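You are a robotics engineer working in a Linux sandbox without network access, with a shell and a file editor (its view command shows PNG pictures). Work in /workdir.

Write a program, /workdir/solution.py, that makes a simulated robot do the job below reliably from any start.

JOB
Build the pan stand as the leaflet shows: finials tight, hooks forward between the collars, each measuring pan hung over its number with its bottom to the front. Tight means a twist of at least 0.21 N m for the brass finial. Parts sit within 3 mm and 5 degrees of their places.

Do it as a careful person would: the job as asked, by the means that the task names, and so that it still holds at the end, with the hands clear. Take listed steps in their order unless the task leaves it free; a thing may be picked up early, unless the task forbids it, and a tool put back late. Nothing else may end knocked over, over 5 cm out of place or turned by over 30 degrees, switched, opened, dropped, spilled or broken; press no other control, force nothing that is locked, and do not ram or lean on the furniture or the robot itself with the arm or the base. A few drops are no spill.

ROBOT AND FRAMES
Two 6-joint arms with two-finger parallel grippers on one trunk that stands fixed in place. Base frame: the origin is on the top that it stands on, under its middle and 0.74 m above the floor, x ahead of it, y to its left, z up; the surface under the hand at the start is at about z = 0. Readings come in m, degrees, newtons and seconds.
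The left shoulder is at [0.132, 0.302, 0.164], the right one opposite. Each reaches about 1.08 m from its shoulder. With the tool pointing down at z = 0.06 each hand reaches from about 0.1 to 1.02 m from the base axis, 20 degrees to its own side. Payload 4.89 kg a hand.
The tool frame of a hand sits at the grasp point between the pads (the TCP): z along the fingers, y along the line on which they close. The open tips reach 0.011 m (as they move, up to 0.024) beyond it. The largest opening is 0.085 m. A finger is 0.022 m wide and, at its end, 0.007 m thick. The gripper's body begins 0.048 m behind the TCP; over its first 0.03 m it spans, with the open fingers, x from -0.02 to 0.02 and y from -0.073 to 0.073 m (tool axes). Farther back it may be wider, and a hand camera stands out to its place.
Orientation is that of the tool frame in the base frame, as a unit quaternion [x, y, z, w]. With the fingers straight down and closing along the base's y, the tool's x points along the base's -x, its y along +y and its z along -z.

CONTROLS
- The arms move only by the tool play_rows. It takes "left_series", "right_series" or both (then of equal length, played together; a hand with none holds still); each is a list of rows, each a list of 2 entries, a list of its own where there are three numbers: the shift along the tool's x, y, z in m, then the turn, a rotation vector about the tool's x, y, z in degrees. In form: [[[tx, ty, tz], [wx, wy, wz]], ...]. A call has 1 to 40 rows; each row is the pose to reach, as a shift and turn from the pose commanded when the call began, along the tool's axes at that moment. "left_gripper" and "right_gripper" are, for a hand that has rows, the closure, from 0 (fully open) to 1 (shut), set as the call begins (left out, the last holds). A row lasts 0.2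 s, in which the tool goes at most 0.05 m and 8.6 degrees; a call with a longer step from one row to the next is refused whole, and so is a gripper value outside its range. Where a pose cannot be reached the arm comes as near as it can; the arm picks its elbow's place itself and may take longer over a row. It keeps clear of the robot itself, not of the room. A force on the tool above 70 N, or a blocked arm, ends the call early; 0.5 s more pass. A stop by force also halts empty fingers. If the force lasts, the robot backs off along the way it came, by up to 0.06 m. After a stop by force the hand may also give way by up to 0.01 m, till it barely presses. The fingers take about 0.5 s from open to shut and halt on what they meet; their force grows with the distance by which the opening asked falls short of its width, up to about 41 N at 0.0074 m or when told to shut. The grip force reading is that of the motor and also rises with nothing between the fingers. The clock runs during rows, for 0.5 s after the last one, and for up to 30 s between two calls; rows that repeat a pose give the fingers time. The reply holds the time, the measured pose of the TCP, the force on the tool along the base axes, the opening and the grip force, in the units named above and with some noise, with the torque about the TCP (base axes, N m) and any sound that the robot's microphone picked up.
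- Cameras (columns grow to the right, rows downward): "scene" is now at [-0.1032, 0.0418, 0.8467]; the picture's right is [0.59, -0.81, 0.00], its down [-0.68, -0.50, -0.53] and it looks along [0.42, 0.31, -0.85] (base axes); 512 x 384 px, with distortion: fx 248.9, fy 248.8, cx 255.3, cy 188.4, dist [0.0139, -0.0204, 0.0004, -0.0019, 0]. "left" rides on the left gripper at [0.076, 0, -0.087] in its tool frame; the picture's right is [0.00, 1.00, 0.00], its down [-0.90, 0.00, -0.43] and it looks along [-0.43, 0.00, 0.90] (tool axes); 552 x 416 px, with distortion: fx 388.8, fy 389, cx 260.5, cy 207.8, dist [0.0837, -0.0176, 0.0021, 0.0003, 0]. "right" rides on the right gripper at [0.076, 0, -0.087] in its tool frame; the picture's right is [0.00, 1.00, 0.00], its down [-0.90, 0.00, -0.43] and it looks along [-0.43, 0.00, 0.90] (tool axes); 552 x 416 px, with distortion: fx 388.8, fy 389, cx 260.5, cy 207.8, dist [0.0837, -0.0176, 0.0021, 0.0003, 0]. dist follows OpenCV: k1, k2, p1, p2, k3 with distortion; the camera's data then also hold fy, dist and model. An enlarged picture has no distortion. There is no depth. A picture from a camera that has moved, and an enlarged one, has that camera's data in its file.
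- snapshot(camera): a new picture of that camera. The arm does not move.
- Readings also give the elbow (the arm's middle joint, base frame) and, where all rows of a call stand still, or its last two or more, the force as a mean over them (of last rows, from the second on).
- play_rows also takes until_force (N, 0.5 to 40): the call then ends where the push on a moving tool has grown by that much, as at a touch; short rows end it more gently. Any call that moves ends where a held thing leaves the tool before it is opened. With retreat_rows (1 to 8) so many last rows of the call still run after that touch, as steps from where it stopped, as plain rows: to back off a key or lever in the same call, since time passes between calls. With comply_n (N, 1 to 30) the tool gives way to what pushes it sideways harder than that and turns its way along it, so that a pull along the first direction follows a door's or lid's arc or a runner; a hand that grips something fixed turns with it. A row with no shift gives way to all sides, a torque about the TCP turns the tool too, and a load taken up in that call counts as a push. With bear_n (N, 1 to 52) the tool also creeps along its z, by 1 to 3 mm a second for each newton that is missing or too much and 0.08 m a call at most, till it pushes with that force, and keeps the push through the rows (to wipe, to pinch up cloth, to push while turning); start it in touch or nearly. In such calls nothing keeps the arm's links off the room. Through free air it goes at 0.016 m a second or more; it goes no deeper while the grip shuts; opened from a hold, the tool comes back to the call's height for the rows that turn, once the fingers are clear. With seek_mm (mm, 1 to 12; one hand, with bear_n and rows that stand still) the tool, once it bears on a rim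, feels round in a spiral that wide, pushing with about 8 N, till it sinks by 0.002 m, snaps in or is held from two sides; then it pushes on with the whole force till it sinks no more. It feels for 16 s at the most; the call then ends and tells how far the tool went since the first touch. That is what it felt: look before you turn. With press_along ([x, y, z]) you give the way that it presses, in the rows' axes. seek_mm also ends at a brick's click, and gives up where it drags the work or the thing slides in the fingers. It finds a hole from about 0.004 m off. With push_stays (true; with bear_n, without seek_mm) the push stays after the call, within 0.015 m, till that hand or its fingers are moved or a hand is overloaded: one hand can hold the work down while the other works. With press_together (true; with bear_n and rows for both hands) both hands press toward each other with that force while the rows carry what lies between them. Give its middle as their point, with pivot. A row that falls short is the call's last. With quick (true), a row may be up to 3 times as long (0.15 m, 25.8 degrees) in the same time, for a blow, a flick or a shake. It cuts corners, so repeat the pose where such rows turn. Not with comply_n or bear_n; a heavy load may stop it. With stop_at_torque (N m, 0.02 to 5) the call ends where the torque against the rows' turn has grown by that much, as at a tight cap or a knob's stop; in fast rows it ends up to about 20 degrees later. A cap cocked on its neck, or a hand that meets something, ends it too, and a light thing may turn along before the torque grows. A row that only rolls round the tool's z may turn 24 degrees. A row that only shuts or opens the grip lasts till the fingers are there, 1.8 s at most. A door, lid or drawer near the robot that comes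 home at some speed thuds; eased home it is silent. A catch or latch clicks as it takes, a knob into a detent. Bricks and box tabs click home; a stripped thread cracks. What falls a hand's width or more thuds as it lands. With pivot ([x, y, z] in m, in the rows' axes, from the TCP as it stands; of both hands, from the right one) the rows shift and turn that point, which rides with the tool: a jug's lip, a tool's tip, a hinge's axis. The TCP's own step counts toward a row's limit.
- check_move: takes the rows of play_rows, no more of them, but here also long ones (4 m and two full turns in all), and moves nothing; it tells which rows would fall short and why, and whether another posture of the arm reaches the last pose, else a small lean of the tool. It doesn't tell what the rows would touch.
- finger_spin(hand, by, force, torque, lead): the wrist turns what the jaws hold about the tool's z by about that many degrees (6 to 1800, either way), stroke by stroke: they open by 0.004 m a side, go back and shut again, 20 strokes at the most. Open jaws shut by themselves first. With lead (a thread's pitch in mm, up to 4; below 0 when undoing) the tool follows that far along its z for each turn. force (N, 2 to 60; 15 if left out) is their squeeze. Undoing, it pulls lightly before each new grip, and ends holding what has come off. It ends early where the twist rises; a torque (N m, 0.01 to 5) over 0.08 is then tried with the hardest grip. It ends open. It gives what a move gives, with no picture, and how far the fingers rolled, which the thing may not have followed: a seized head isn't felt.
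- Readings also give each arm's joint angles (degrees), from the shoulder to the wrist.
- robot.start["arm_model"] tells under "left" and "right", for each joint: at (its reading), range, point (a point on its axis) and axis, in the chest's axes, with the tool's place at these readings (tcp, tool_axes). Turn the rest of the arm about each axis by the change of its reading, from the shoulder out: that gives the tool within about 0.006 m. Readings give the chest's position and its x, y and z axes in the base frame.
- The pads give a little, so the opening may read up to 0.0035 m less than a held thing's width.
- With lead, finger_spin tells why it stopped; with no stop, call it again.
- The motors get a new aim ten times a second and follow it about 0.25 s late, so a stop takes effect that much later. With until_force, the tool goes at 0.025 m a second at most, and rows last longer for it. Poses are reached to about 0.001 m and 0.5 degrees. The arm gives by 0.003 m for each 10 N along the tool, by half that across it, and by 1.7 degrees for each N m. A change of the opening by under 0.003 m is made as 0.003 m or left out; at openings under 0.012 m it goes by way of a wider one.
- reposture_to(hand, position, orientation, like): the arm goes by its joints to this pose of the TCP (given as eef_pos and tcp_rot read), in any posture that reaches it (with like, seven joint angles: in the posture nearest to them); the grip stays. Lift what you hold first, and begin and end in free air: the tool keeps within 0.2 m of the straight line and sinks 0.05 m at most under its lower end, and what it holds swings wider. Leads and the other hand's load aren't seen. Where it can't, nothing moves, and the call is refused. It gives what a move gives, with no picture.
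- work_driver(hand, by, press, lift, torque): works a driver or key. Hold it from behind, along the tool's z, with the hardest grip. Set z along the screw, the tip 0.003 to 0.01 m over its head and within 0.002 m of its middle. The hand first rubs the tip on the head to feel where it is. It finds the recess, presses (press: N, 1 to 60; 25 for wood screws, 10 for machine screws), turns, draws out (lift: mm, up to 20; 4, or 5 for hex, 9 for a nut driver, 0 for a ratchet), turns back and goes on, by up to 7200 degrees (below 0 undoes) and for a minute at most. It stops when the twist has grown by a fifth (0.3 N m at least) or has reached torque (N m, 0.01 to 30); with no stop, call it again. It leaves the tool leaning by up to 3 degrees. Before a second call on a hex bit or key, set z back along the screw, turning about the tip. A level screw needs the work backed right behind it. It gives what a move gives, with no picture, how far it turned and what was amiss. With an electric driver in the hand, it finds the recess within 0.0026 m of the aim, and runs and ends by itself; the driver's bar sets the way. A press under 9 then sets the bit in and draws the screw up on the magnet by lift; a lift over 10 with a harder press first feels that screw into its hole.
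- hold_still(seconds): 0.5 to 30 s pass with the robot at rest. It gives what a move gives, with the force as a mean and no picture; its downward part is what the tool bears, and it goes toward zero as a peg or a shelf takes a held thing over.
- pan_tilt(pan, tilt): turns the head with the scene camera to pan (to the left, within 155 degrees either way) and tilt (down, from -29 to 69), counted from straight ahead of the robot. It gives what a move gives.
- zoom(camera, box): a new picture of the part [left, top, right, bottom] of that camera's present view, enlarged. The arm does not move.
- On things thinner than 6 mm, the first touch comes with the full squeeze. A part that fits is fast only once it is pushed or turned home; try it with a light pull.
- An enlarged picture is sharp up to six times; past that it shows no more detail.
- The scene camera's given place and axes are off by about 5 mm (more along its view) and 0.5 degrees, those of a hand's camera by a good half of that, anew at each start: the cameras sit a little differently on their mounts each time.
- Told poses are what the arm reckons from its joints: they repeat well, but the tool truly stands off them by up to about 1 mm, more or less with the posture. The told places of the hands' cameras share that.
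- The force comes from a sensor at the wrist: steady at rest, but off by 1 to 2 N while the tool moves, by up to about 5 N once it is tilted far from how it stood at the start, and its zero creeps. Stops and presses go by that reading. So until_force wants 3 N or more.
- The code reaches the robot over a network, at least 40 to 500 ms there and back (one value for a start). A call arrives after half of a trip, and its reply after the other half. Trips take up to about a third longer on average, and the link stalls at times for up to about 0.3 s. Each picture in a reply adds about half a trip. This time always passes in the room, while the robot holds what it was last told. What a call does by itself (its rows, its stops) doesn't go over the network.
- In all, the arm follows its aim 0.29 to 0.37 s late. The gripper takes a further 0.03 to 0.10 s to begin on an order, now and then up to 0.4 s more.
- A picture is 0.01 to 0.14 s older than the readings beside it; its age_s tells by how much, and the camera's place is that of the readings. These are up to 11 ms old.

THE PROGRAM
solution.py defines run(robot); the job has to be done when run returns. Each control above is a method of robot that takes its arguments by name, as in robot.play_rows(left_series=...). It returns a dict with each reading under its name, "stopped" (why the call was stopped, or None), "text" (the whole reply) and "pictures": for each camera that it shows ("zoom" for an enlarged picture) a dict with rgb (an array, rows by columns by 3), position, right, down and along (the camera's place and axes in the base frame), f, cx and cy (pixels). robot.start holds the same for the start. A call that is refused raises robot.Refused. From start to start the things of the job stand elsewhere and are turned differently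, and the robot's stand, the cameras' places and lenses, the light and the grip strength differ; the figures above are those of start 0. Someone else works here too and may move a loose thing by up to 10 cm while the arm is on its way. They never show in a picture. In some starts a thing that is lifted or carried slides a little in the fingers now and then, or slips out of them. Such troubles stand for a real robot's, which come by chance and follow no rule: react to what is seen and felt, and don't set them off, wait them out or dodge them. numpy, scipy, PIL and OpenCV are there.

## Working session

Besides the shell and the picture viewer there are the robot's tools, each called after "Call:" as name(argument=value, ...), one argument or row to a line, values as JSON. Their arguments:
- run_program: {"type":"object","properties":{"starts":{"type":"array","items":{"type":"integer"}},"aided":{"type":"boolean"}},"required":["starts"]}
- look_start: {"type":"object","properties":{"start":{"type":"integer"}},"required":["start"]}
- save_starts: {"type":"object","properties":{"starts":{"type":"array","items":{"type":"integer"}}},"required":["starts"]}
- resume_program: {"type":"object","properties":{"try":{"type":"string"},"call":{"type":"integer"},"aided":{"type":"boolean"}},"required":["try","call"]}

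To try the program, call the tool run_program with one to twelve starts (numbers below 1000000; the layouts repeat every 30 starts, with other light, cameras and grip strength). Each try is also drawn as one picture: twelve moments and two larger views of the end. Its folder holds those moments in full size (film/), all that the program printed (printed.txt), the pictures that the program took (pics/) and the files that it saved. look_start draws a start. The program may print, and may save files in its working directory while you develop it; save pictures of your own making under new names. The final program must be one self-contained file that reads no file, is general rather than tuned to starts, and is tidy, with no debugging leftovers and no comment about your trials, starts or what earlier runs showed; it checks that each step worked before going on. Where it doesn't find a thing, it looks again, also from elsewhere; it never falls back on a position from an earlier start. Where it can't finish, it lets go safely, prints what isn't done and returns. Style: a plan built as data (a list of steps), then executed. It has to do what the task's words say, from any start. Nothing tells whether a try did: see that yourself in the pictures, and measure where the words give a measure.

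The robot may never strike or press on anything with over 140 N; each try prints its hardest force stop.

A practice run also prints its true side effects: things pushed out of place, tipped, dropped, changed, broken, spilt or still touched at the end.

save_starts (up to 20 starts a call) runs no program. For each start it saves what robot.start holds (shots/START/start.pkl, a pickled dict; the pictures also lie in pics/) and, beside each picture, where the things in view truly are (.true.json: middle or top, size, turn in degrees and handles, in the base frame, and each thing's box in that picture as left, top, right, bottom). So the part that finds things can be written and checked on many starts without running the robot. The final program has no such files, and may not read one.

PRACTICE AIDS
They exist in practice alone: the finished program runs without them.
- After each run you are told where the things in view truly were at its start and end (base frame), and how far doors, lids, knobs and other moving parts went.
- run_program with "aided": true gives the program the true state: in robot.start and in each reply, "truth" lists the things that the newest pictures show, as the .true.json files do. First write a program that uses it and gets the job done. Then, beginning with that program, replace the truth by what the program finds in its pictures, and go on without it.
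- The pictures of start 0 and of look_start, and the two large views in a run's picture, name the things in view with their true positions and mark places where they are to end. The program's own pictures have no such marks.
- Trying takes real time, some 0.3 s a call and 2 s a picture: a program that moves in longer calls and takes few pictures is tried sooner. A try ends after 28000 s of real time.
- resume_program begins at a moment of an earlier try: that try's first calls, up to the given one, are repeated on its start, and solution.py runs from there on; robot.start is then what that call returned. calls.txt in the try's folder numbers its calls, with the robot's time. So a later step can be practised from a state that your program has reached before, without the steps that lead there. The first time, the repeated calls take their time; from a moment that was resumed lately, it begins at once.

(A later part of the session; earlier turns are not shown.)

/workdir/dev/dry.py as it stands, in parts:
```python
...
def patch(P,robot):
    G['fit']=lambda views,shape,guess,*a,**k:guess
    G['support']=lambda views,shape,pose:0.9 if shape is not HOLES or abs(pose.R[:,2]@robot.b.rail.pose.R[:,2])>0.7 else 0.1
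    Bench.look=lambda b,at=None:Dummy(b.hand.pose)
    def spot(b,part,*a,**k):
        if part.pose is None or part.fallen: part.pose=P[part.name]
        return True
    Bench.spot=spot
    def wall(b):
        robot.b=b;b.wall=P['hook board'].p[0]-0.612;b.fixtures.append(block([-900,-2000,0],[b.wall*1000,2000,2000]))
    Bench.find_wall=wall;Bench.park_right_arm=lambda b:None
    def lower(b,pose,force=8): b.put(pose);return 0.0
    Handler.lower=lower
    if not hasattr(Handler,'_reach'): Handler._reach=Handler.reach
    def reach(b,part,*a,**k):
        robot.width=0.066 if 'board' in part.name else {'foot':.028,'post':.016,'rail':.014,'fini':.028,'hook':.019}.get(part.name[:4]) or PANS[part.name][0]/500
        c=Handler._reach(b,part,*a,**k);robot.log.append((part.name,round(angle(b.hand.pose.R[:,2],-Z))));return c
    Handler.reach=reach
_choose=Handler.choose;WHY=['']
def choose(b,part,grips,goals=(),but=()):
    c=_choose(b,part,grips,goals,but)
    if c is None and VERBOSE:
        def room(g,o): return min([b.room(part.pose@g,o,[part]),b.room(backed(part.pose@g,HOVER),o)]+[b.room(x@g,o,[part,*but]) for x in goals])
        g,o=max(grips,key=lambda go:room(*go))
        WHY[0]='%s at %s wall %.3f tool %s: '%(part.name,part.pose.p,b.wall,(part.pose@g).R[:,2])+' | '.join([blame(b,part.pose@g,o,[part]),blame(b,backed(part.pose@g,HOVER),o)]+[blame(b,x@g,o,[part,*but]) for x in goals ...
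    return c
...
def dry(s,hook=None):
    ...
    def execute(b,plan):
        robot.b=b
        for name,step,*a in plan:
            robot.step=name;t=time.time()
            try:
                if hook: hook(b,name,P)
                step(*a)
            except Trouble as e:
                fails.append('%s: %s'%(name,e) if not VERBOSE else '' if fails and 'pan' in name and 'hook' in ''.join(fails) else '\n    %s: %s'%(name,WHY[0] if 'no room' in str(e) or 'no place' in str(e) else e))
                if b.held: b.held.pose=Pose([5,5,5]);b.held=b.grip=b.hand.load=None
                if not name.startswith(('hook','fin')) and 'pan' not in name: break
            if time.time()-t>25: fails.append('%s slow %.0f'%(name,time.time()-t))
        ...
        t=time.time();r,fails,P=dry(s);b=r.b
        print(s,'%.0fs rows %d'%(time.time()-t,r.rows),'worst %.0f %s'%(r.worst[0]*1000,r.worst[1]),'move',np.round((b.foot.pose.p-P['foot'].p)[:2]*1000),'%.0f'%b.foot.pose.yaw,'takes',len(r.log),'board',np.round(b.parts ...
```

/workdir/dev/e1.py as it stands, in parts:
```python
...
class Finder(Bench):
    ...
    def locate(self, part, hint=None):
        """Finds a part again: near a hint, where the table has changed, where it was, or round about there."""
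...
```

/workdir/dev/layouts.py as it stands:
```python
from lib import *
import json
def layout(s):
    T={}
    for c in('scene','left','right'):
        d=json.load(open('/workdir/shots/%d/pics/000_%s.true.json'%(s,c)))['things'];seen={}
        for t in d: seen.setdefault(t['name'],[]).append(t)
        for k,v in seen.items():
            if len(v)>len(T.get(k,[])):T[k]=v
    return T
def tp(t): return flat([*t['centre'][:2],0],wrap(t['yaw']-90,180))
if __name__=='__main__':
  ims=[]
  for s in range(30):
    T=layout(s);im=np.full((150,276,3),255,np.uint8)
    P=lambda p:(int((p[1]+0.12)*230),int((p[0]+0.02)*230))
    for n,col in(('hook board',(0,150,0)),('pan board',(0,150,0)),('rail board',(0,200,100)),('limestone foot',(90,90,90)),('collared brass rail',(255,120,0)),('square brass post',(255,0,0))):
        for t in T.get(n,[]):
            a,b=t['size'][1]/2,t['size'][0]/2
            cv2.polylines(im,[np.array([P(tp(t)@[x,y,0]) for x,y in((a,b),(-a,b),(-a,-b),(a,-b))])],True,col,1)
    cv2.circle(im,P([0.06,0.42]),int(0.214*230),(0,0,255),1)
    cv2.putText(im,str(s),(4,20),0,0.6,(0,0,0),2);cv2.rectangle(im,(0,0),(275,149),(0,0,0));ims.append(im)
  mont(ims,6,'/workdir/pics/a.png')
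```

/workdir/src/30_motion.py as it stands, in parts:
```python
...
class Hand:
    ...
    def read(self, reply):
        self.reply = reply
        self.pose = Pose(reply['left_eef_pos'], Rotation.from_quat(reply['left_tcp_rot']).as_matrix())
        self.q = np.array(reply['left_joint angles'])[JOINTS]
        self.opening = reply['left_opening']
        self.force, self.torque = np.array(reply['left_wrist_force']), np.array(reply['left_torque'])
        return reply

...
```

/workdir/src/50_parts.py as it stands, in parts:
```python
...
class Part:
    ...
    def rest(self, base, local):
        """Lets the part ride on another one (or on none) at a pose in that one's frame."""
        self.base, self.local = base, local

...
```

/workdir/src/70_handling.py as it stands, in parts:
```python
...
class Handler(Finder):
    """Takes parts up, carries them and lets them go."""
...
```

```bash
cd /workdir; cat src/40_vision.py; cat dev/lib.py | head -n 120
```

```text
# ---------------------------------------------------------------- pictures

class View:
    """A picture, its camera's pose, and the solids that stand in the way.

    With a twin, only those edges count that the twin has at the same pixels."""

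    def __init__(self, picture, pose=None, screens=()):
        axes = Rotation.from_matrix(np.array([picture[k] for k in ('right', 'down', 'along')]).T).as_matrix()
        self.pose, self.screens = pose or Pose(picture['position'], axes), list(screens)
        self.f = np.array([picture['f'], picture.get('fy', picture['f'])])
        self.centre = np.array([picture['cx'], picture['cy']])
        self.dist = np.array(picture.get('dist', np.zeros(5)), float)
        self.rgb, self.twin = np.asarray(picture['rgb']), None
        self.size = np.array(self.rgb.shape[1::-1])
        smooth = cv2.GaussianBlur(self.rgb.astype(np.float32), (0, 0), 0.7)
        self.slopes = [cv2.Scharr(smooth, -1, *d, scale=1 / 32) for d in ((1, 0), (0, 1))]
        self.grain = max(float(np.median(np.linalg.norm(self.slopes[0], axis=2))), 0.7)

    def project(self, points, pose=None):
        """Pixels of points; those far outside the picture all land off it."""
        seen = (pose or self.pose).inv() @ points
        xy = seen[..., :2] / np.maximum(seen[..., 2:], 1e-4)
        x, y = np.moveaxis(np.clip(xy, -1.1, 1.1), -1, 0)
        (k1, k2, p1, p2, k3), r2 = self.dist, x * x + y * y
        gain = 1 + r2 * (k1 + r2 * (k2 + r2 * k3))
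        bent = np.stack([x * gain + 2 * p1 * x * y + p2 * (r2 + 2 * x * x),
                         y * gain + 2 * p2 * x * y + p1 * (r2 + 2 * y * y)], -1)
        return bent * self.f + self.centre

    def news(self, old):
        """How clearly (0 to 1) each pixel shows an edge that an older picture from the same pose lacks."""
        now, then = (np.linalg.norm(np.dstack(view.slopes), axis=2) for view in (self, old))
        gain = np.maximum(now - 1.3 * cv2.dilate(then, np.ones((3, 3))) - 2 * self.grain, 0)
        return gain / (gain + 4 * self.grain)

    def bare(self, bodies):
        """A mask of the pixels that are clear of some bodies, each given by points round it."""
        mask = np.ones(self.size[::-1], np.float32)
        for points in bodies:
            pixels = self.project(points)
            if self.inside(pixels).any():
                cv2.fillConvexPoly(mask, cv2.convexHull(pixels.astype(np.int32)), 0)
        return cv2.erode(mask, np.ones((11, 11)))

    def inside(self, pixels, margin=3):
        return np.all((pixels >= margin) & (pixels <= self.size - 1 - margin), axis=-1)

    def sample(self, image, pixels):
        return cv2.remap(image, pixels.astype(np.float32), None, cv2.INTER_LINEAR, borderMode=cv2.BORDER_REPLICATE)

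    def edges(self, shape, pose):
        """The rows of the shape's outline that are in view, their pixels, the normals there,
        and by how many pixels an edge may lie off them and still count as met."""
        eye = pose.inv() @ self.pose.p
        far = max(min(solid.distance(eye) for solid in shape), 0.05)
        rows = outline(shape, eye, 4 * far / self.f[0])
        points = pose @ rows[:, :3]
        pixels = self.project(points)
        along = self.project(points + 1e-4 * rows[:, 3:6] @ pose.R.T) - pixels
        length, scale = np.linalg.norm(along, axis=1), self.f[0] / np.linalg.norm(points - self.pose.p, axis=1)
        keep = self.inside(pixels) & (length > 5e-6 * scale)
        for screen in self.screens:
            keep &= ~screen.hides(points, self.pose.p)
        normals = along[keep, ::-1] * [1, -1] / length[keep, None]
        return rows[keep], pixels[keep], normals, np.maximum(0.00025 * scale[keep], 1)

    def steps(self, pixels, normals, reach):
        """Offsets along the normals at which the picture has a like edge, and how clear each is (0 to 1)."""
        offsets = np.arange(-np.ceil(reach) - 1, np.ceil(reach) + 1.5)
        at = pixels[:, None] + offsets[:, None] * normals[:, None]
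        gx, gy = (self.sample(slope, at) for slope in self.slopes)
        nx, ny = normals[:, 0, None, None], normals[:, 1, None, None]
        across, along = np.linalg.norm(gx * nx + gy * ny, axis=2), np.linalg.norm(gx * ny - gy * nx, axis=2)
        a, b, c = across[:, :-2], across[:, 1:-1], across[:, 2:]
        peak = (b > a) & (b >= c) & self.inside(at[:, 1:-1], 1)
        strength = np.maximum(b - 1.5 * along[:, 1:-1] - self.grain, 0) * peak
        clear = (strength / (strength + 4 * self.grain)).astype(np.float32)
        if self.twin:
            clear = np.minimum(clear, cv2.dilate(self.twin.steps(pixels, normals, reach)[1], np.ones((1, 3))))
        return offsets[1:-1] + peak * (a - c) / np.minimum(2 * (a + c - 2 * b), -1e-6), clear


def agreement(view, shape, pose):
    """For each visible point of a shape's outline, the number of its solid and how well (0 to 1) an edge meets it."""
    rows, pixels, normals, leeway = view.edges(shape, pose)
    if not len(rows):
        return np.zeros((0, 2))
    offsets, clear = view.steps(pixels, normals, 3 * leeway.max())
    return np.c_[rows[:, 6], (clear * np.exp(-0.25 * (offsets / leeway[:, None]) ** 2)).max(1)]


def support(views, shape, pose):
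    """How well (0 to 1) the pictures bear out a shape at a pose; a piece that is amiss counts heavily."""
    piece, met = np.vstack([agreement(view, shape, pose) for view in views]).T
    if len(piece) < 15:
        return 0.0
    count = np.bincount(piece.astype(int))
    share = np.bincount(piece.astype(int), met) / np.maximum(count, 1)
    return float(np.exp(np.average(np.log(share + 0.02), weights=np.sqrt(count))))


def settle(starts, slope, offsets, clear, blurs):
    """Draws several states onto the nearest edges and returns the one that meets most.

    slope says how each outline point moves with the state, offsets and clear what edges lie across it."""
    states, slope, offsets, clear = (np.array(a, np.float32) for a in (starts, slope, offsets, clear))
    products = (slope[:, :, None] * slope[:, None]).reshape(len(slope), -1)
    for k, blur in enumerate(blurs):
        miss = offsets - (states @ slope.T)[..., None]
        weight = clear ** 2 * np.exp(-0.5 * np.minimum((miss / blur) ** 2, 60))
        best = weight.argmax(2)[..., None]
        miss, weight = (np.take_along_axis(a, best, 2)[..., 0] for a in (miss, weight))
        merit = np.sqrt(weight).sum(1) - 0.002 * len(slope) * (states ** 2).sum(1)
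        keep = np.argsort(-merit)[:max(len(states) * 2 // 3, 1) if k else None]
        states, miss, weight = states[keep], miss[keep], weight[keep]
        trust = weight / (blur ** 2 + 4 * miss ** 2)
        normal = (trust @ products).reshape(-1, *states.shape[1:] * 2) + np.eye(states.shape[1], dtype=np.float32)
        states = states + np.linalg.solve(normal, ((trust * miss) @ slope - states)[..., None])[..., 0]
    return states[0]


def fit(views, shape, guess, slack, mount_slack=None, spreads=(1, 0.3, 0, 0), frame=None):
    """The pose near a guess at which a shape's edges lie on those in the pictures.

    slack says how far it may be off (mm, degrees) along and about the base's axes, or those of a frame.
    With mount_slack the cameras' poses get one shared correction too, which is left in the views."""
    pose = frame or Pose(guess.p)
    local = pose.inv() @ guess
    shape = [solid.placed(local) for solid in shape]
    slack = np.r_[slack, np.zeros(6) if mount_slack is None else mount_slack]
    ways, cameras = np.diag(slack)[slack > 0], [view.pose for view in views]
    state, dice = np.zeros(len(ways)), np.random.default_rng(0)
    for spread in spreads:
        found = []
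        for view, camera in zip(views, cameras):
            now = state @ ways
            rows, pixels, normals, leeway = view.edges(shape, pose.nudged(now[:6]))
            if spread:
                rows, pixels, normals, leeway = (a[::1 + len(a) * len(views) // 600] for a in (rows, pixels, normals, leeway))
            if not len(rows):
                continue
            moved = [view.project(pose.nudged(s[:6]) @ rows[:, :3], camera.nudged(s[6:])) for s in now + 0.001 * ways]
            slope = ((moved - pixels) * normals).sum(2).T / 0.001
            reach = np.minimum(4 * leeway + 2 * spread * np.linalg.norm(slope, axis=1), 110)
            offsets, clear = view.steps(pixels, normals, reach.max())
            clearest = np.argsort(-clear * (np.abs(offsets) < reach[:, None]), axis=1)[:, :8]
            offsets, clear = (np.take_along_axis(a, clearest, 1) for a in (offsets, clear))
            found.append((slope / leeway[:, None], (offsets + (slope @ state)[:, None]) / leeway[:, None], clear))
        if not found:
            break
        starts = state + spread * dice.normal(size=(1 + int(160 * spread), len(ways)))
        starts[0] = state
        state = settle(starts, *(np.vstack(a) for a in zip(*found)),
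                       (6, 4, 3, 2, 1.5, 1.2, 1, 1) if spread else (1.5, 1.2, 1, 1, 1))
        for view, camera in zip(views, cameras):
            view.pose = camera.nudged((state @ ways)[6:])
    return pose.nudged((state @ ways)[:6]) @ local


def finger_screens(tool, opening):
    """What the fingers hide from the hand's camera."""
    y, tip = opening * 500, finger_tip(opening) * 1000
    solids = [block([-12, s * (y - 1), tip + 1], [12, s * (y + 9), tip - 45]) for s in (-1, 1)]
    solids += [block([-15, s * (y + 2), tip - 12], [15, s * (y + 15), tip - 70]) for s in (-1, 1)]
    solids += [block([-20, s * (y + 4), tip - 32], [20, s * (y + 35), tip - 70]) for s in (-1, 1)]
    return [solid.placed(tool) for solid in solids]


TURNS = 12


class Scanner:
    """Matches shapes against the edges in pictures, on a grid within reach (along x, y) of a frame's origin."""

    def __init__(self, views, frame, reach, size, cell):
        self.views, self.frame, self.cell, self.levels = views, frame, cell, {}
        self.pad = int(size / cell) + 2
        self.counts = [int(r / cell) for r in np.broadcast_to(reach, 2)]

    def maps(self, level):
        """For each of TURNS directions, how clearly the pictures show such an edge near each cell of a level."""
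        if level not in self.levels:
            fine = [self.cell * np.arange(-n - self.pad, n + self.pad + 0.1, 0.5) for n in self.counts]
            grid = np.stack([*np.meshgrid(*fine, indexing='ij'), np.full([len(a) for a in fine], level)], -1)
            maps = np.zeros((TURNS, *grid[::2, ::2].shape[:2]), np.float32)
            for view in self.views:
                pixels = view.project(self.frame @ grid)
                image = cv2.GaussianBlur(view.sample(view.rgb, pixels).astype(np.float32), (0, 0), 0.8)
                gy, gx = (cv2.Scharr(image, -1, *d, scale=1 / 32) for d in ((1, 0), (0, 1)))
                c, s = (gx * gx - gy * gy).sum(2), 2 * (gx * gy).sum(2)
                size = np.hypot(c, s) + 1e-6
                strength = np.maximum(np.sqrt(size) - view.grain, 0) * view.inside(pixels)
                clear = strength / (strength + 5 * view.grain)
                for k in range(TURNS):
                    cos, sin = float(np.cos(2 * np.pi * k / TURNS)), float(np.sin(2 * np.pi * k / TURNS))
                    like = clear * np.maximum(-(c * cos + s * sin) / size, 0) ** 4
                    maps[k] = np.maximum(maps[k], cv2.dilate(like, np.ones((3, 3)))[::2, ::2])
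            self.levels[level] = maps - 0.7 * cv2.blur(maps.mean(0), (5, 5))
        return self.levels[level]

    def scan(self, shape, yaws, count, lie=Pose()):
        """Merits and poses of the likeliest places for a shape that lies in a given way, seen along the frame's z."""
        rows = outline([solid.placed(lie) for solid in shape], 50 * Z, 1.5 * self.cell)
        rows = rows[np.abs(rows[:, 5]) < 0.8]
        levels, (nx, ny) = np.round(rows[:, 2] / (3 * self.cell)), self.counts
        scores = np.zeros((len(yaws), 2 * nx + 1, 2 * ny + 1), np.float32)
        for level in np.unique(levels):
            part, maps = rows[levels == level], self.maps(3 * self.cell * level)
            for score, yaw in zip(scores, yaws):
                cells = np.round(part[:, :3] @ turn(Z, yaw).T / self.cell).astype(int) + self.pad
                kinds = np.round((np.degrees(np.arctan2(part[:, 4], part[:, 3])) + yaw) / 180 * TURNS).astype(int) % TURNS
                for (i, j, _), k in zip(cells.tolist(), kinds.tolist()):
                    score += maps[k, i:i + 2 * nx + 1, j:j + 2 * ny + 1]
        found = []
        for _ in range(count):
            k, i, j = np.unravel_index(scores.argmax(), scores.shape)
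            found.append((scores[k, i, j] / np.sqrt(len(rows)),
                          self.frame @ flat([(i - nx) * self.cell, (j - ny) * self.cell, 0], yaws[k]) @ lie))
            scores[np.abs(wrap(np.array(yaws) - yaws[k])) < 20, max(i - 4, 0):i + 5, max(j - 4, 0):j + 5] = -np.inf
        return found
import sys,pickle,glob,time,os
sys.path.insert(0,'/workdir/dev')
from mont import mont
for f in sorted(glob.glob('/workdir/src/[0-9]*.py')): exec(compile(open(f).read(),f,'exec'))
np.set_printoptions(precision=3,suppress=True,linewidth=200)
def pic(r): return list(r['pictures'].values())[0]
def overlay(view,items,scale=1,crop=None):
    im=cv2.resize(view.rgb,None,fx=scale,fy=scale,interpolation=cv2.INTER_CUBIC).copy()
    allp=[]
    for shape,pose in items:
        pts,px,n,_=view.edges(shape,pose)
        if not len(px): continue
        w=agreement(view,shape,pose)[:,1]**2
        allp.append(px)
        for p,ww in zip(px,w):
            q=np.round((p+0.5)*scale-0.5).astype(int)
            cv2.rectangle(im,tuple(q-(scale>1)*0),tuple(q+1),(0,255,255) if ww>0.15 else (255,0,255),-1)
    if crop and allp:
        c=(np.vstack(allp).min(0)+np.vstack(allp).max(0))/2*scale
        w,h=crop; x=int(np.clip(c[0]-w/2,0,max(im.shape[1]-w,0)));y=int(np.clip(c[1]-h/2,0,max(im.shape[0]-h,0)))
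        im=im[y:y+h,x:x+w]
    return im
def matches(view, shape, pose, blur):
    rows, pixels, normals,_ = view.edges(shape, pose)
    if not len(rows):
        return rows, pixels, normals, np.zeros(0)
    offsets, clear = view.steps(pixels, normals, 2.5 * blur)
    weight = clear ** 2 * np.exp(-0.5 * (offsets / blur) ** 2)
    best = np.arange(len(rows)), weight.argmax(1)
    return rows, pixels + offsets[best][:, None] * normals, normals, weight[best]
def dimfit(groups,par,free,blurs=(5,3,2,1.5,1,1,1),prior=3.0):
    """groups: list of (views, maker(par)->(shape,pose)); par: dict; free: names. Fits by re-matching edges."""
    par=dict(par);p0=dict(par)
    for blur in blurs:
        rows=[];res=[];W=[]
        for views,maker in groups:
            shape,pose=maker(par)
            for v in views:
                eye=pose.inv()@v.pose.p
                def allpts(shape,pose,like=None):
                    eye=pose.inv()@v.pose.p
                    r=[s.edges(eye,step) for s in shape if s.drawn]
                    return r
                pts,tgt,nrm,w=matches(v,shape,pose,blur);pts=pts[:,:3]
                if not len(pts): continue
                # attach each point to its solid, in normalised solid coordinates
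                step=4*min(np.linalg.norm(s.pose.p-eye) for s in shape)/v.f[0]
                own=np.zeros(len(pts),int);bd=np.full(len(pts),9.)
                for k,s in enumerate(shape):
                    if not s.drawn: continue
                    e=s.edges(eye,step)[:,:3]
                    if not len(e): continue
                    d=np.linalg.norm(pts[:,None]-e[None],axis=2).min(1);own[d<bd]=k;bd=np.minimum(bd,d)
                loc=np.array([(shape[k].pose.inv()@p)/np.maximum(shape[k].half,1e-9) for k,p in zip(own,pts)])
                def miss(pp):
                    sh,po=maker(pp);P=np.zeros_like(pts)
                    for k in set(own): P[own==k]=sh[k].pose@(loc[own==k]*sh[k].half)
                    return ((v.project(po@P)-tgt)*nrm).sum(1)
                m=miss(par);J=np.stack([(miss({**par,n:par[n]+0.01})-m)/0.01 for n in free],1)
                rows.append(J);res.append(m);W.append(w)
        J=np.vstack(rows);m=np.concatenate(res);w=np.concatenate(W);st=np.zeros(len(free))
        cur=np.array([par[n]-p0[n] for n in free])
        for _ in range(5):
            t=w/(1+((m+J@st)/(0.5*blur))**2)/(0.5*blur)**2*0.25
            Hm=(J.T*t)@J+np.eye(len(free))/prior**2
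            st=-np.linalg.solve(Hm,(J.T*t)@m+cur/prior**2)
        for n,s in zip(free,st): par[n]+=s
    sd=np.sqrt(np.diag(np.linalg.inv(Hm)))
    return par,dict(zip(free,sd))
def show(par,sd): print('  '.join('%s=%.2f(%.2f)'%(n,par[n],sd[n]) for n in sd))
def load(path): return pickle.load(open('/workdir/runs/%s/log.pkl'%path,'rb'))
def truths(L,name):
    best=[]
    for r in L:
        t=[x for x in r.get('truth',[]) if x['name']==name]
        if len(t)>len(best): best=t
    return best
def toolof(r):
    h=r['hand'];return Pose(h['left_eef_pos'],Rotation.from_quat(h['left_tcp_rot']).as_matrix()),h['left_opening']
def mkview(r,mount=CAMERA):
    T,o=toolof(r);v=View(pic(r),T@mount,finger_screens(T,o));v.tool=T;return v
def unplain(L): return [Solid(k,Pose(p,R),h,d) for k,p,R,h,d in L]
def logview(e):
    rgb=cv2.imdecode(e['rgb'],1);R=e['pose'][1]
    v=View(dict(rgb=rgb,position=e['pose'][0],right=R[:,0],down=R[:,1],along=R[:,2],f=e['f'][0],fy=e['f'][1],cx=e['centre'][0],cy=e['centre'][1],dist=e['dist']))
    v.pose=Pose(*e['pose']);v.tool=Pose(*e['tool']);v.screens=finger_screens(v.tool,e['opening']);return v
def rundir(s):
    return s if '_' in str(s) else sorted(os.path.basename(d) for d in glob.glob('/workdir/runs/*_start%s'%s))[-1]
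class Fake:
    Refused=RuntimeError
def restore(run,index):
    """A Builder with the knowledge that a run had at a step."""
    run=sorted(glob.glob('/workdir/runs/%s*'%run))[-1];S=pickle.load(open(run+'/states.pkl','rb'))[index]
    r=Fake();r.start={**S['start'],**S['reply'],'pictures':{'left':S['lens']}};b=Builder(r)
    for k,v in S['poses'].items(): setattr(b,k,Pose(*v))
    for k,v in S['other'].items(): setattr(b,k,v)
    for k,v in S['parts'].items(): b.parts[k].pose=v and Pose(*v)
    for k,v in S['bases'].items():
        if v: b.parts[k].rest(b.parts[v],b.parts[v].pose.inv()@b.parts[k].pose)
    b.fixtures=unplain(S['fixtures']);b.hand.aim=Pose(*S['aim']);return b
def blame(b,tool,opening,but=()):
    q=b.hand.kin.solve(tool)
    if q is None: return 'unreachable'
    out={'self':b.hand.kin.clearance(q,[])[0]}
    for k,s in enumerate(b.fixtures): out['fix%d'%k]=b.hand.kin.clearance(q,[s])[0]
    f=finger_balls(opening)
    for n,p in b.parts.items():
        if p.pose is not None and p not in but:
            out[n]=b.hand.kin.clearance(q,p.solids())[0]
            out['f '+n]=0.008+4*min((s.distance(tool@f[:,:3])-f[:,3]).min() for s in p.solids())
    return ', '.join('%s %.0f'%(k,v*1000) for k,v in sorted(out.items(),key=lambda kv:kv[1])[:2] if v<0.03)
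```

```bash
cd /workdir/dev; cat > /tmp/e.py <<'EOF'
s=open('dry.py').read()
s=s.replace("if part.pose is None or part.fallen: part.pose=P[part.name]","if part.pose is None: part.pose=P[part.name]")
s=s.replace("""    if not hasattr(Handler,'_reach')""","""    def locate(b,part,hint=None):
        part.rest(None,robot.last[part.name]);robot.log.append(('locate',0))
    Finder.locate=locate;robot.last={}
    if not hasattr(Handler,'_let_go'): Handler._let_go=Handler.let_go;Handler._plan_move=Handler.plan_move
    def let_go(b,*a,**k):
        part=b.held;Handler._let_go(b,*a,**k)
        if part: robot.last[part.name]=part.pose
    Handler.let_go=let_go
    def plan_move(b,part,ready):
        r=Handler._plan_move(b,part,ready);robot.width=r[2];robot.moves.append(part.name);return r
    Handler.plan_move=plan_move;robot.moves=[]
    if not hasattr(Handler,'_reach')""")
s=s.replace("""def choose(b,part,grips,goals=(),but=()):
    c=_choose(b,part,grips,goals,but)
    if c is None and VERBOSE:""","""def choose(b,part,grips,goals=(),but=(),pose=None):
    c=_choose(b,part,grips,goals,but,pose)
    if c is None and VERBOSE and pose is None:""")
s=s.replace("for name,step,*a in plan:","for name,need,step,*a in plan:")
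s=s.replace("step(*a)\n","step(*a)\n                if name[:4]=='look' and len(b.before)<6: fails.append('views %d'%len(b.before))\n")
s=s.replace("'takes',len(r.log)","'takes',len(r.log),r.moves")
open('dry.py','w').write(s)
EOF
python3 /tmp/e.py; time V=1 OMP_NUM_THREADS=1 python3 dry.py 0 5 20 23
```

```text
0 13s rows 3430 worst 12 hook 4 move [75. -3.] 0 takes 16 [] board [0.005 3.   ]
5 38s rows 3653 worst 12 clearing the site move [75. -6.] 2 takes 15 ['rail', 'finial 2'] board [0. 0.]
20 19s rows 3817 worst 10 80 ml pan move [90. 12.] -5 takes 16 ['rail', 'finial 2'] board [0.025 3.   ]
23 15s rows 3442 worst 10 rail move [90.  0.] 0 takes 15 ['finial 2'] board [0. 0.]/workdir/src/80_job.py:91: UserWarning: Gimbal lock detected. Setting third angle to zero since it is not possible to uniquely determine all angles.
  self.rearrange(rail, lambda pose: True)

real	1m24.490s
user	1m23.606s
sys	0m0.249s
```

```bash
cd /workdir/dev; nproc; (V=1 OMP_NUM_THREADS=1 python3 -W ignore dry.py $(seq 0 29) > /tmp/d1.txt 2>&1); cut -c1-260 /tmp/d1.txt
```

```text
2
0 11s rows 3430 worst 12 hook 4 move [75. -3.] 0 takes 16 [] board [0.005 3.   ]
1 16s rows 3620 worst 12 80 ml pan move [60.  0.] 8 takes 15 ['rail', 'finial 2'] board [0. 0.]
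2 15s rows 3410 worst 12 80 ml pan move [60.  3.] 9 takes 15 ['finial 2'] board [0. 0.]
3 16s rows 3707 worst 12 80 ml pan move [75.  0.] 3 takes 16 ['rail', 'finial 2'] board [0.02 0.  ]
4 16s rows 3643 worst 13 hook 4 move [ 60. -24.] -2 takes 15 ['rail', 'finial 2'] board [0. 0.]
5 35s rows 3653 worst 12 clearing the site move [75. -6.] 2 takes 15 ['rail', 'finial 2'] board [0. 0.]
6 15s rows 3612 worst 12 80 ml pan move [60. -9.] 6 takes 15 ['rail', 'finial 2'] board [0. 0.]
7 14s rows 3586 worst 12 hook 3 move [120.  -3.] 6 takes 16 ['finial 2'] board [ 0.015 12.   ]
8 16s rows 3801 worst 12 finial 2 move [90. -0.] -1 takes 16 ['rail', 'finial 2'] board [0.03 0.  ]
9 14s rows 3524 worst 12 80 ml pan move [98. -0.] -1 takes 16 ['finial 2'] board [0.005 6.   ]
10 14s rows 3386 worst 12 rail move [60.  6.] 5 takes 15 ['finial 2'] board [0. 0.]
11 18s rows 3518 worst 12 hook 2 move [ 30. -21.] 10 takes 14 ['rail', 'finial 2'] board [0. 0.] views 4
12 14s rows 3477 worst 9 finial 2 move [60. -0.] 10 takes 16 ['finial 2'] board [ 0.015 21.   ]
13 21s rows 3556 worst 12 80 ml pan move [60.  3.] 7 takes 16 ['finial 2'] board [ 0.005 12.   ] views 5
14 15s rows 3530 worst 12 80 ml pan move [105.  15.] -2 takes 16 ['finial 2'] board [ 0.03 21.  ]
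15 16s rows 3455 worst 12 80 ml pan move [75.  6.] 8 takes 15 ['finial 2'] board [0. 0.]
16 17s rows 3391 worst 8 80 ml pan move [60. -3.] 9 takes 15 ['finial 2'] board [0. 0.] views 5
17 15s rows 3424 worst 12 80 ml pan move [68. 33.] 7 takes 15 ['finial 2'] board [0. 0.]
18 15s rows 3444 worst 12 80 ml pan move [45. -6.] 14 takes 15 ['finial 2'] board [0. 0.]
19 14s rows 3384 worst 12 finial 2 move [75.  3.] -1 takes 15 ['finial 2'] board [0. 0.]
20 18s rows 3817 worst 10 80 ml pan move [90. 12.] -5 takes 16 ['rail', 'finial 2'] board [0.025 3.   ]
21 17s rows 3769 worst 14 hook 3 move [90. -3.] -4 takes 16 ['rail', 'finial 2'] board [0. 3.]
22 20s rows 3647 worst 3 80 ml pan let_go/let_go/line finial 1 3, rail board 12 move [60. -0.] 2 takes 15 ['rail', 'finial 2'] board [0. 0.] views 5
23 15s rows 3442 worst 10 rail move [90.  0.] 0 takes 15 ['finial 2'] board [0. 0.]
24 10s rows 3340 worst 13 hook 4 move [60.  0.] -2 takes 15 [] board [0. 0.]
25 14s rows 3417 worst 12 hook 3 move [90.  0.] 5 takes 15 ['finial 2'] board [0. 0.]
26 13s rows 3456 worst 12 80 ml pan move [90.  6.] 11 takes 15 ['finial 2'] board [0. 0.]
27 13s rows 3538 worst 13 hook 3 move [ 75. -12.] -3 takes 16 ['finial 2'] board [0.015 9.   ]
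28 13s rows 3404 worst 12 80 ml pan move [ 60. -30.] -2 takes 15 ['finial 2'] board [0. 0.]
29 13s rows 3549 worst 12 80 ml pan move [105.   0.] -1 takes 16 ['finial 2'] board [0.035 0.   ]
```

```bash
cd /workdir/dev; grep -n "def shift" -A22 src_bak3/70_handling.py | head -40; for d in ../runs/037_start14[1267]; do grep -A9 "finial 2 #" $d/notes.txt | cut -c1-110 | head -10; done
```

```text
76:    def shift(self, part, grips, width, places):
77-        """Sets a part down at the first of some places that one of the grips allows."""
78-        for place in places:
79-            if self.choose(part, grips(), [place]):
80-                self.take(part, grips, width, [place])
81-                self.hand.go(place.shifted(0.02 * Z) @ self.grip.inv())
82-                self.lower(place, 4)
83-                self.let_go(width + 0.016)
84-                part.pose = place
85-                return
86-        raise Trouble('there is no place to set the %s down' % part.name)
87-
88-    def drag(self, part, grips, width, goal):
89-        """Slides a part over the table toward a pose and looks where it has got to."""
90-        hand = self.hand
91-        _, opening = self.reach(part, lambda: grips)
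92-        if abs(hand.grip(0) - width) < 0.004:
93-            self.held, self.grip = part, hand.aim.inv() @ part.pose
94-            self.put(goal(), 0.04)
95-        self.let_go(opening)
96-        part.pose = part.pose.levelled()
97-        view = self.look_at(part.pose.p, 0.38)
98-        if not (view and self.refit(part, [view])):
== 12 finial 2 #191 t=516
   refit post 2 [71, 72] 0.69  [0.2 0.  0. ] mm [ 0.24 -0.03 -0.07] deg
   refit finial 2 [73] 0.71  [-0.3  0.4  0. ] mm [0. 0. 0.] deg
   refit finial 2 [74] 0.59  [ 0.1 -0.   0. ] mm [0. 0. 0.] deg
   refit finial 2 [73, 74] 0.65  [-0.  0.  0.] mm [0. 0. 0.] deg
   inspect 78 [0.55 0.55 0.55 0.55] [0.9 0.3 1. ] mm [-0.   -0.01  0.12] deg
   #211 play_rows | stopped in row 5 (left hand): touch
   short 0.0011991965246842817 [-0.2  0.5 -0.2]
   #212 finger_spin | fingers rolled: 1000.0 strokes: 7
   spun [-0.0008 -0.0006  0.0019] [-0.3  0.1 -0.7]
== 12 finial 2 #220 t=535
   refit post 2 [63, 64] 0.74  [0.1 0.  0. ] mm [-0.02 -0.74 -0.03] deg
   refit finial 2 [65] 0.91  [0.3 1.4 0. ] mm [0. 0. 0.] deg
   refit finial 2 [66] 0.73  [0.1 0.  0. ] mm [0. 0. 0.] deg
   refit finial 2 [65, 66] 0.81  [-0. -0.  0.] mm [0. 0. 0.] deg
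   #233 play_rows | stopped in row 9 (left hand): touch
   refit finial 2 [67] 0.76  [-0.8 -0.   0. ] mm [0. 0. 0.] deg
   refit finial 2 [68] 0.71  [0.2 0.1 0. ] mm [0. 0. 0.] deg
   refit finial 2 [67, 68] 0.72  [-0.1 -0.   0. ] mm [0. 0. 0.] deg
   inspect 72 [0.65 0.64 0.64 0.65] [-0.2 -0.2 -0.5] mm [0.   0.08 0.05] deg
== 12 finial 2 #165 t=506
   refit post 2 [65, 66] 0.63  [-0.  0.  0.] mm [ 0.66 -1.06 -0.25] deg
   refit finial 2 [67] 0.92  [0.2 0.4 0. ] mm [0. 0. 0.] deg
   refit finial 2 [68] 0.76  [ 0.4 -0.   0. ] mm [0. 0. 0.] deg
   refit finial 2 [67, 68] 0.82  [-0.1  0.   0. ] mm [0. 0. 0.] deg
   #179 play_rows | stopped in row 10 (left hand): touch
   refit finial 2 [69] 0.75  [-1.5 -0.3  0. ] mm [0. 0. 0.] deg
   refit finial 2 [70] 0.71  [ 0.2 -0.   0. ] mm [0. 0. 0.] deg
   refit finial 2 [69, 70] 0.73  [-0.1  0.   0. ] mm [0. 0. 0.] deg
   inspect 74 [0.66 0.66 0.66 0.66] [1.  0.  0.2] mm [-0.    0.06 -0.06] deg
== 12 finial 2 #163 t=473
   refit post 2 [59, 60] 0.69  [-0. -0.  0.] mm [-0.84 -1.12  0.1 ] deg
   refit finial 2 [61] 0.72  [ 0.3 -0.1  0. ] mm [0. 0. 0.] deg
   refit finial 2 [62] 0.62  [-0.2 -0.   0. ] mm [0. 0. 0.] deg
   refit finial 2 [61, 62] 0.67  [0.1 0.  0. ] mm [0. 0. 0.] deg
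   inspect 66 [0.67 0.66 0.67 0.67] [-0.  -0.2  0.1] mm [0.   0.18 0.06] deg
   #183 play_rows | stopped in row 5 (left hand): touch
   short 0.001203670493788861 [0.4 0.2 0.2]
   #184 finger_spin | fingers rolled: 1000.0 strokes: 7
   spun [-0.0038  0.0003  0.0025] [ 0.2  0.3 -0.4]
```

```bash
cd /workdir/dev; sed -i "s/robot.moves.append(part.name);return r/robot.moves.append(part.name+(WHY[0] if os.environ.get('W') else ''));return r/" dry.py; W=1 V=1 OMP_NUM_THREADS=1 python3 -W ignore dry.py 2 10 25 | cut -c1-500; diff <(grep -n "def set_finial" -A8 src_bak3/80_job.py | cut -d- -f2-) <(grep -n "def set_finial" -A8 ../src/80_job.py| cut -d- -f2-); grep -n "def start_finial" -A14 src_bak3/80_job.py;  grep -n "def room" -A10 src_bak3/60_bench.py
```

```text
2 15s rows 3410 worst 12 80 ml pan move [60.  3.] 9 takes 15 ['finial 2finial 2 at [0.481 0.235 0.012] wall -0.226 tool [ 0.  0. -1.]: finial 1 -36, post 1 -19 | finial 1 13 |  |  foot [0.341 0.527]'] board [0. 0.]
10 14s rows 3386 worst 12 rail move [60.  6.] 5 takes 15 ['finial 2finial 2 at [0.48  0.135 0.012] wall -0.227 tool [ 0.  0. -1.]: finial 1 -4, rail 4 |  |  |  foot [0.353 0.415]'] board [0. 0.]
25 13s rows 3417 worst 12 hook 3 move [90.  0.] 5 takes 15 ['finial 2finial 2 at [0.444 0.13  0.012] wall -0.264 tool [ 0.  0. -1.]: finial 1 -6, rail 6 | finial 1 30 |  |  foot [0.321 0.423]'] board [0. 0.]
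1c1
< 243:    def set_finial(self, name, post):
---
> 249:    def set_finial(self, name, post):
217:    def start_finial(self, finial, post, grips):
218-        """Sets a finial on the tip of a stud."""
219-        if self.held is not finial:
220-            self.find_stud(post)
221-            if not self.choose(finial, grips):
222-                slanted = [(Pose([0, 0, 0.009], down(yaw, tilt)) @ Pose(-0.0195 * Z), 0.05) for tilt in (15, 25) for yaw in (0, 45, -45, 90)]
223-                places = [flat(self.parts['hook board'].pose @ [0.09, y, 0.012]) for y in (-0.02, -0.05, -0.08)]
224-                self.shift(finial, lambda: slanted, 0.028, [p for p in places if self.room(p @ grips[0][0], 0.05) > 0.016])
225-        tip = flat(post.pose @ [0, 0, 0.222])
226-        over = tip.shifted(0.014 * Z)
227-        self.take(finial, lambda: grips, 0.028, [tip.shifted(-0.008 * Z), tip.shifted(0.03 * Z)])
228-        self.inspect([over @ Pose([0.025, 0.012, 0.005]), over], (3, 1.5, 0.3, 0.5), [[-0.025, -0.025, 0], [0.025, 0.025, 0.02]])
229-        self.put(tip.shifted(0.004 * Z), until_force=5)
230-        short = self.lower(tip.shifted(-0.002 * Z), 5)
231-        print('   short', short, self.hand.force)
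29:    def room(self, tool, opening, but=()):
30-        """The room round the arm at a pose. The fingers may come closer than the rest."""
31-        q = self.hand.kin.solve(tool)
32-        if q is None:
33-            return -1.0
34-        obstacles, fingers = self.obstacles(but), finger_balls(opening)
35-        centres = tool @ fingers[:, :3]
36-        gap = min((solid.distance(centres) - fingers[:, 3]).min() for solid in obstacles)
37-        return float(min(self.hand.kin.clearance(q, obstacles)[0], 0.008 + 4 * gap))
38-
39-    def look(self, at=None):
```

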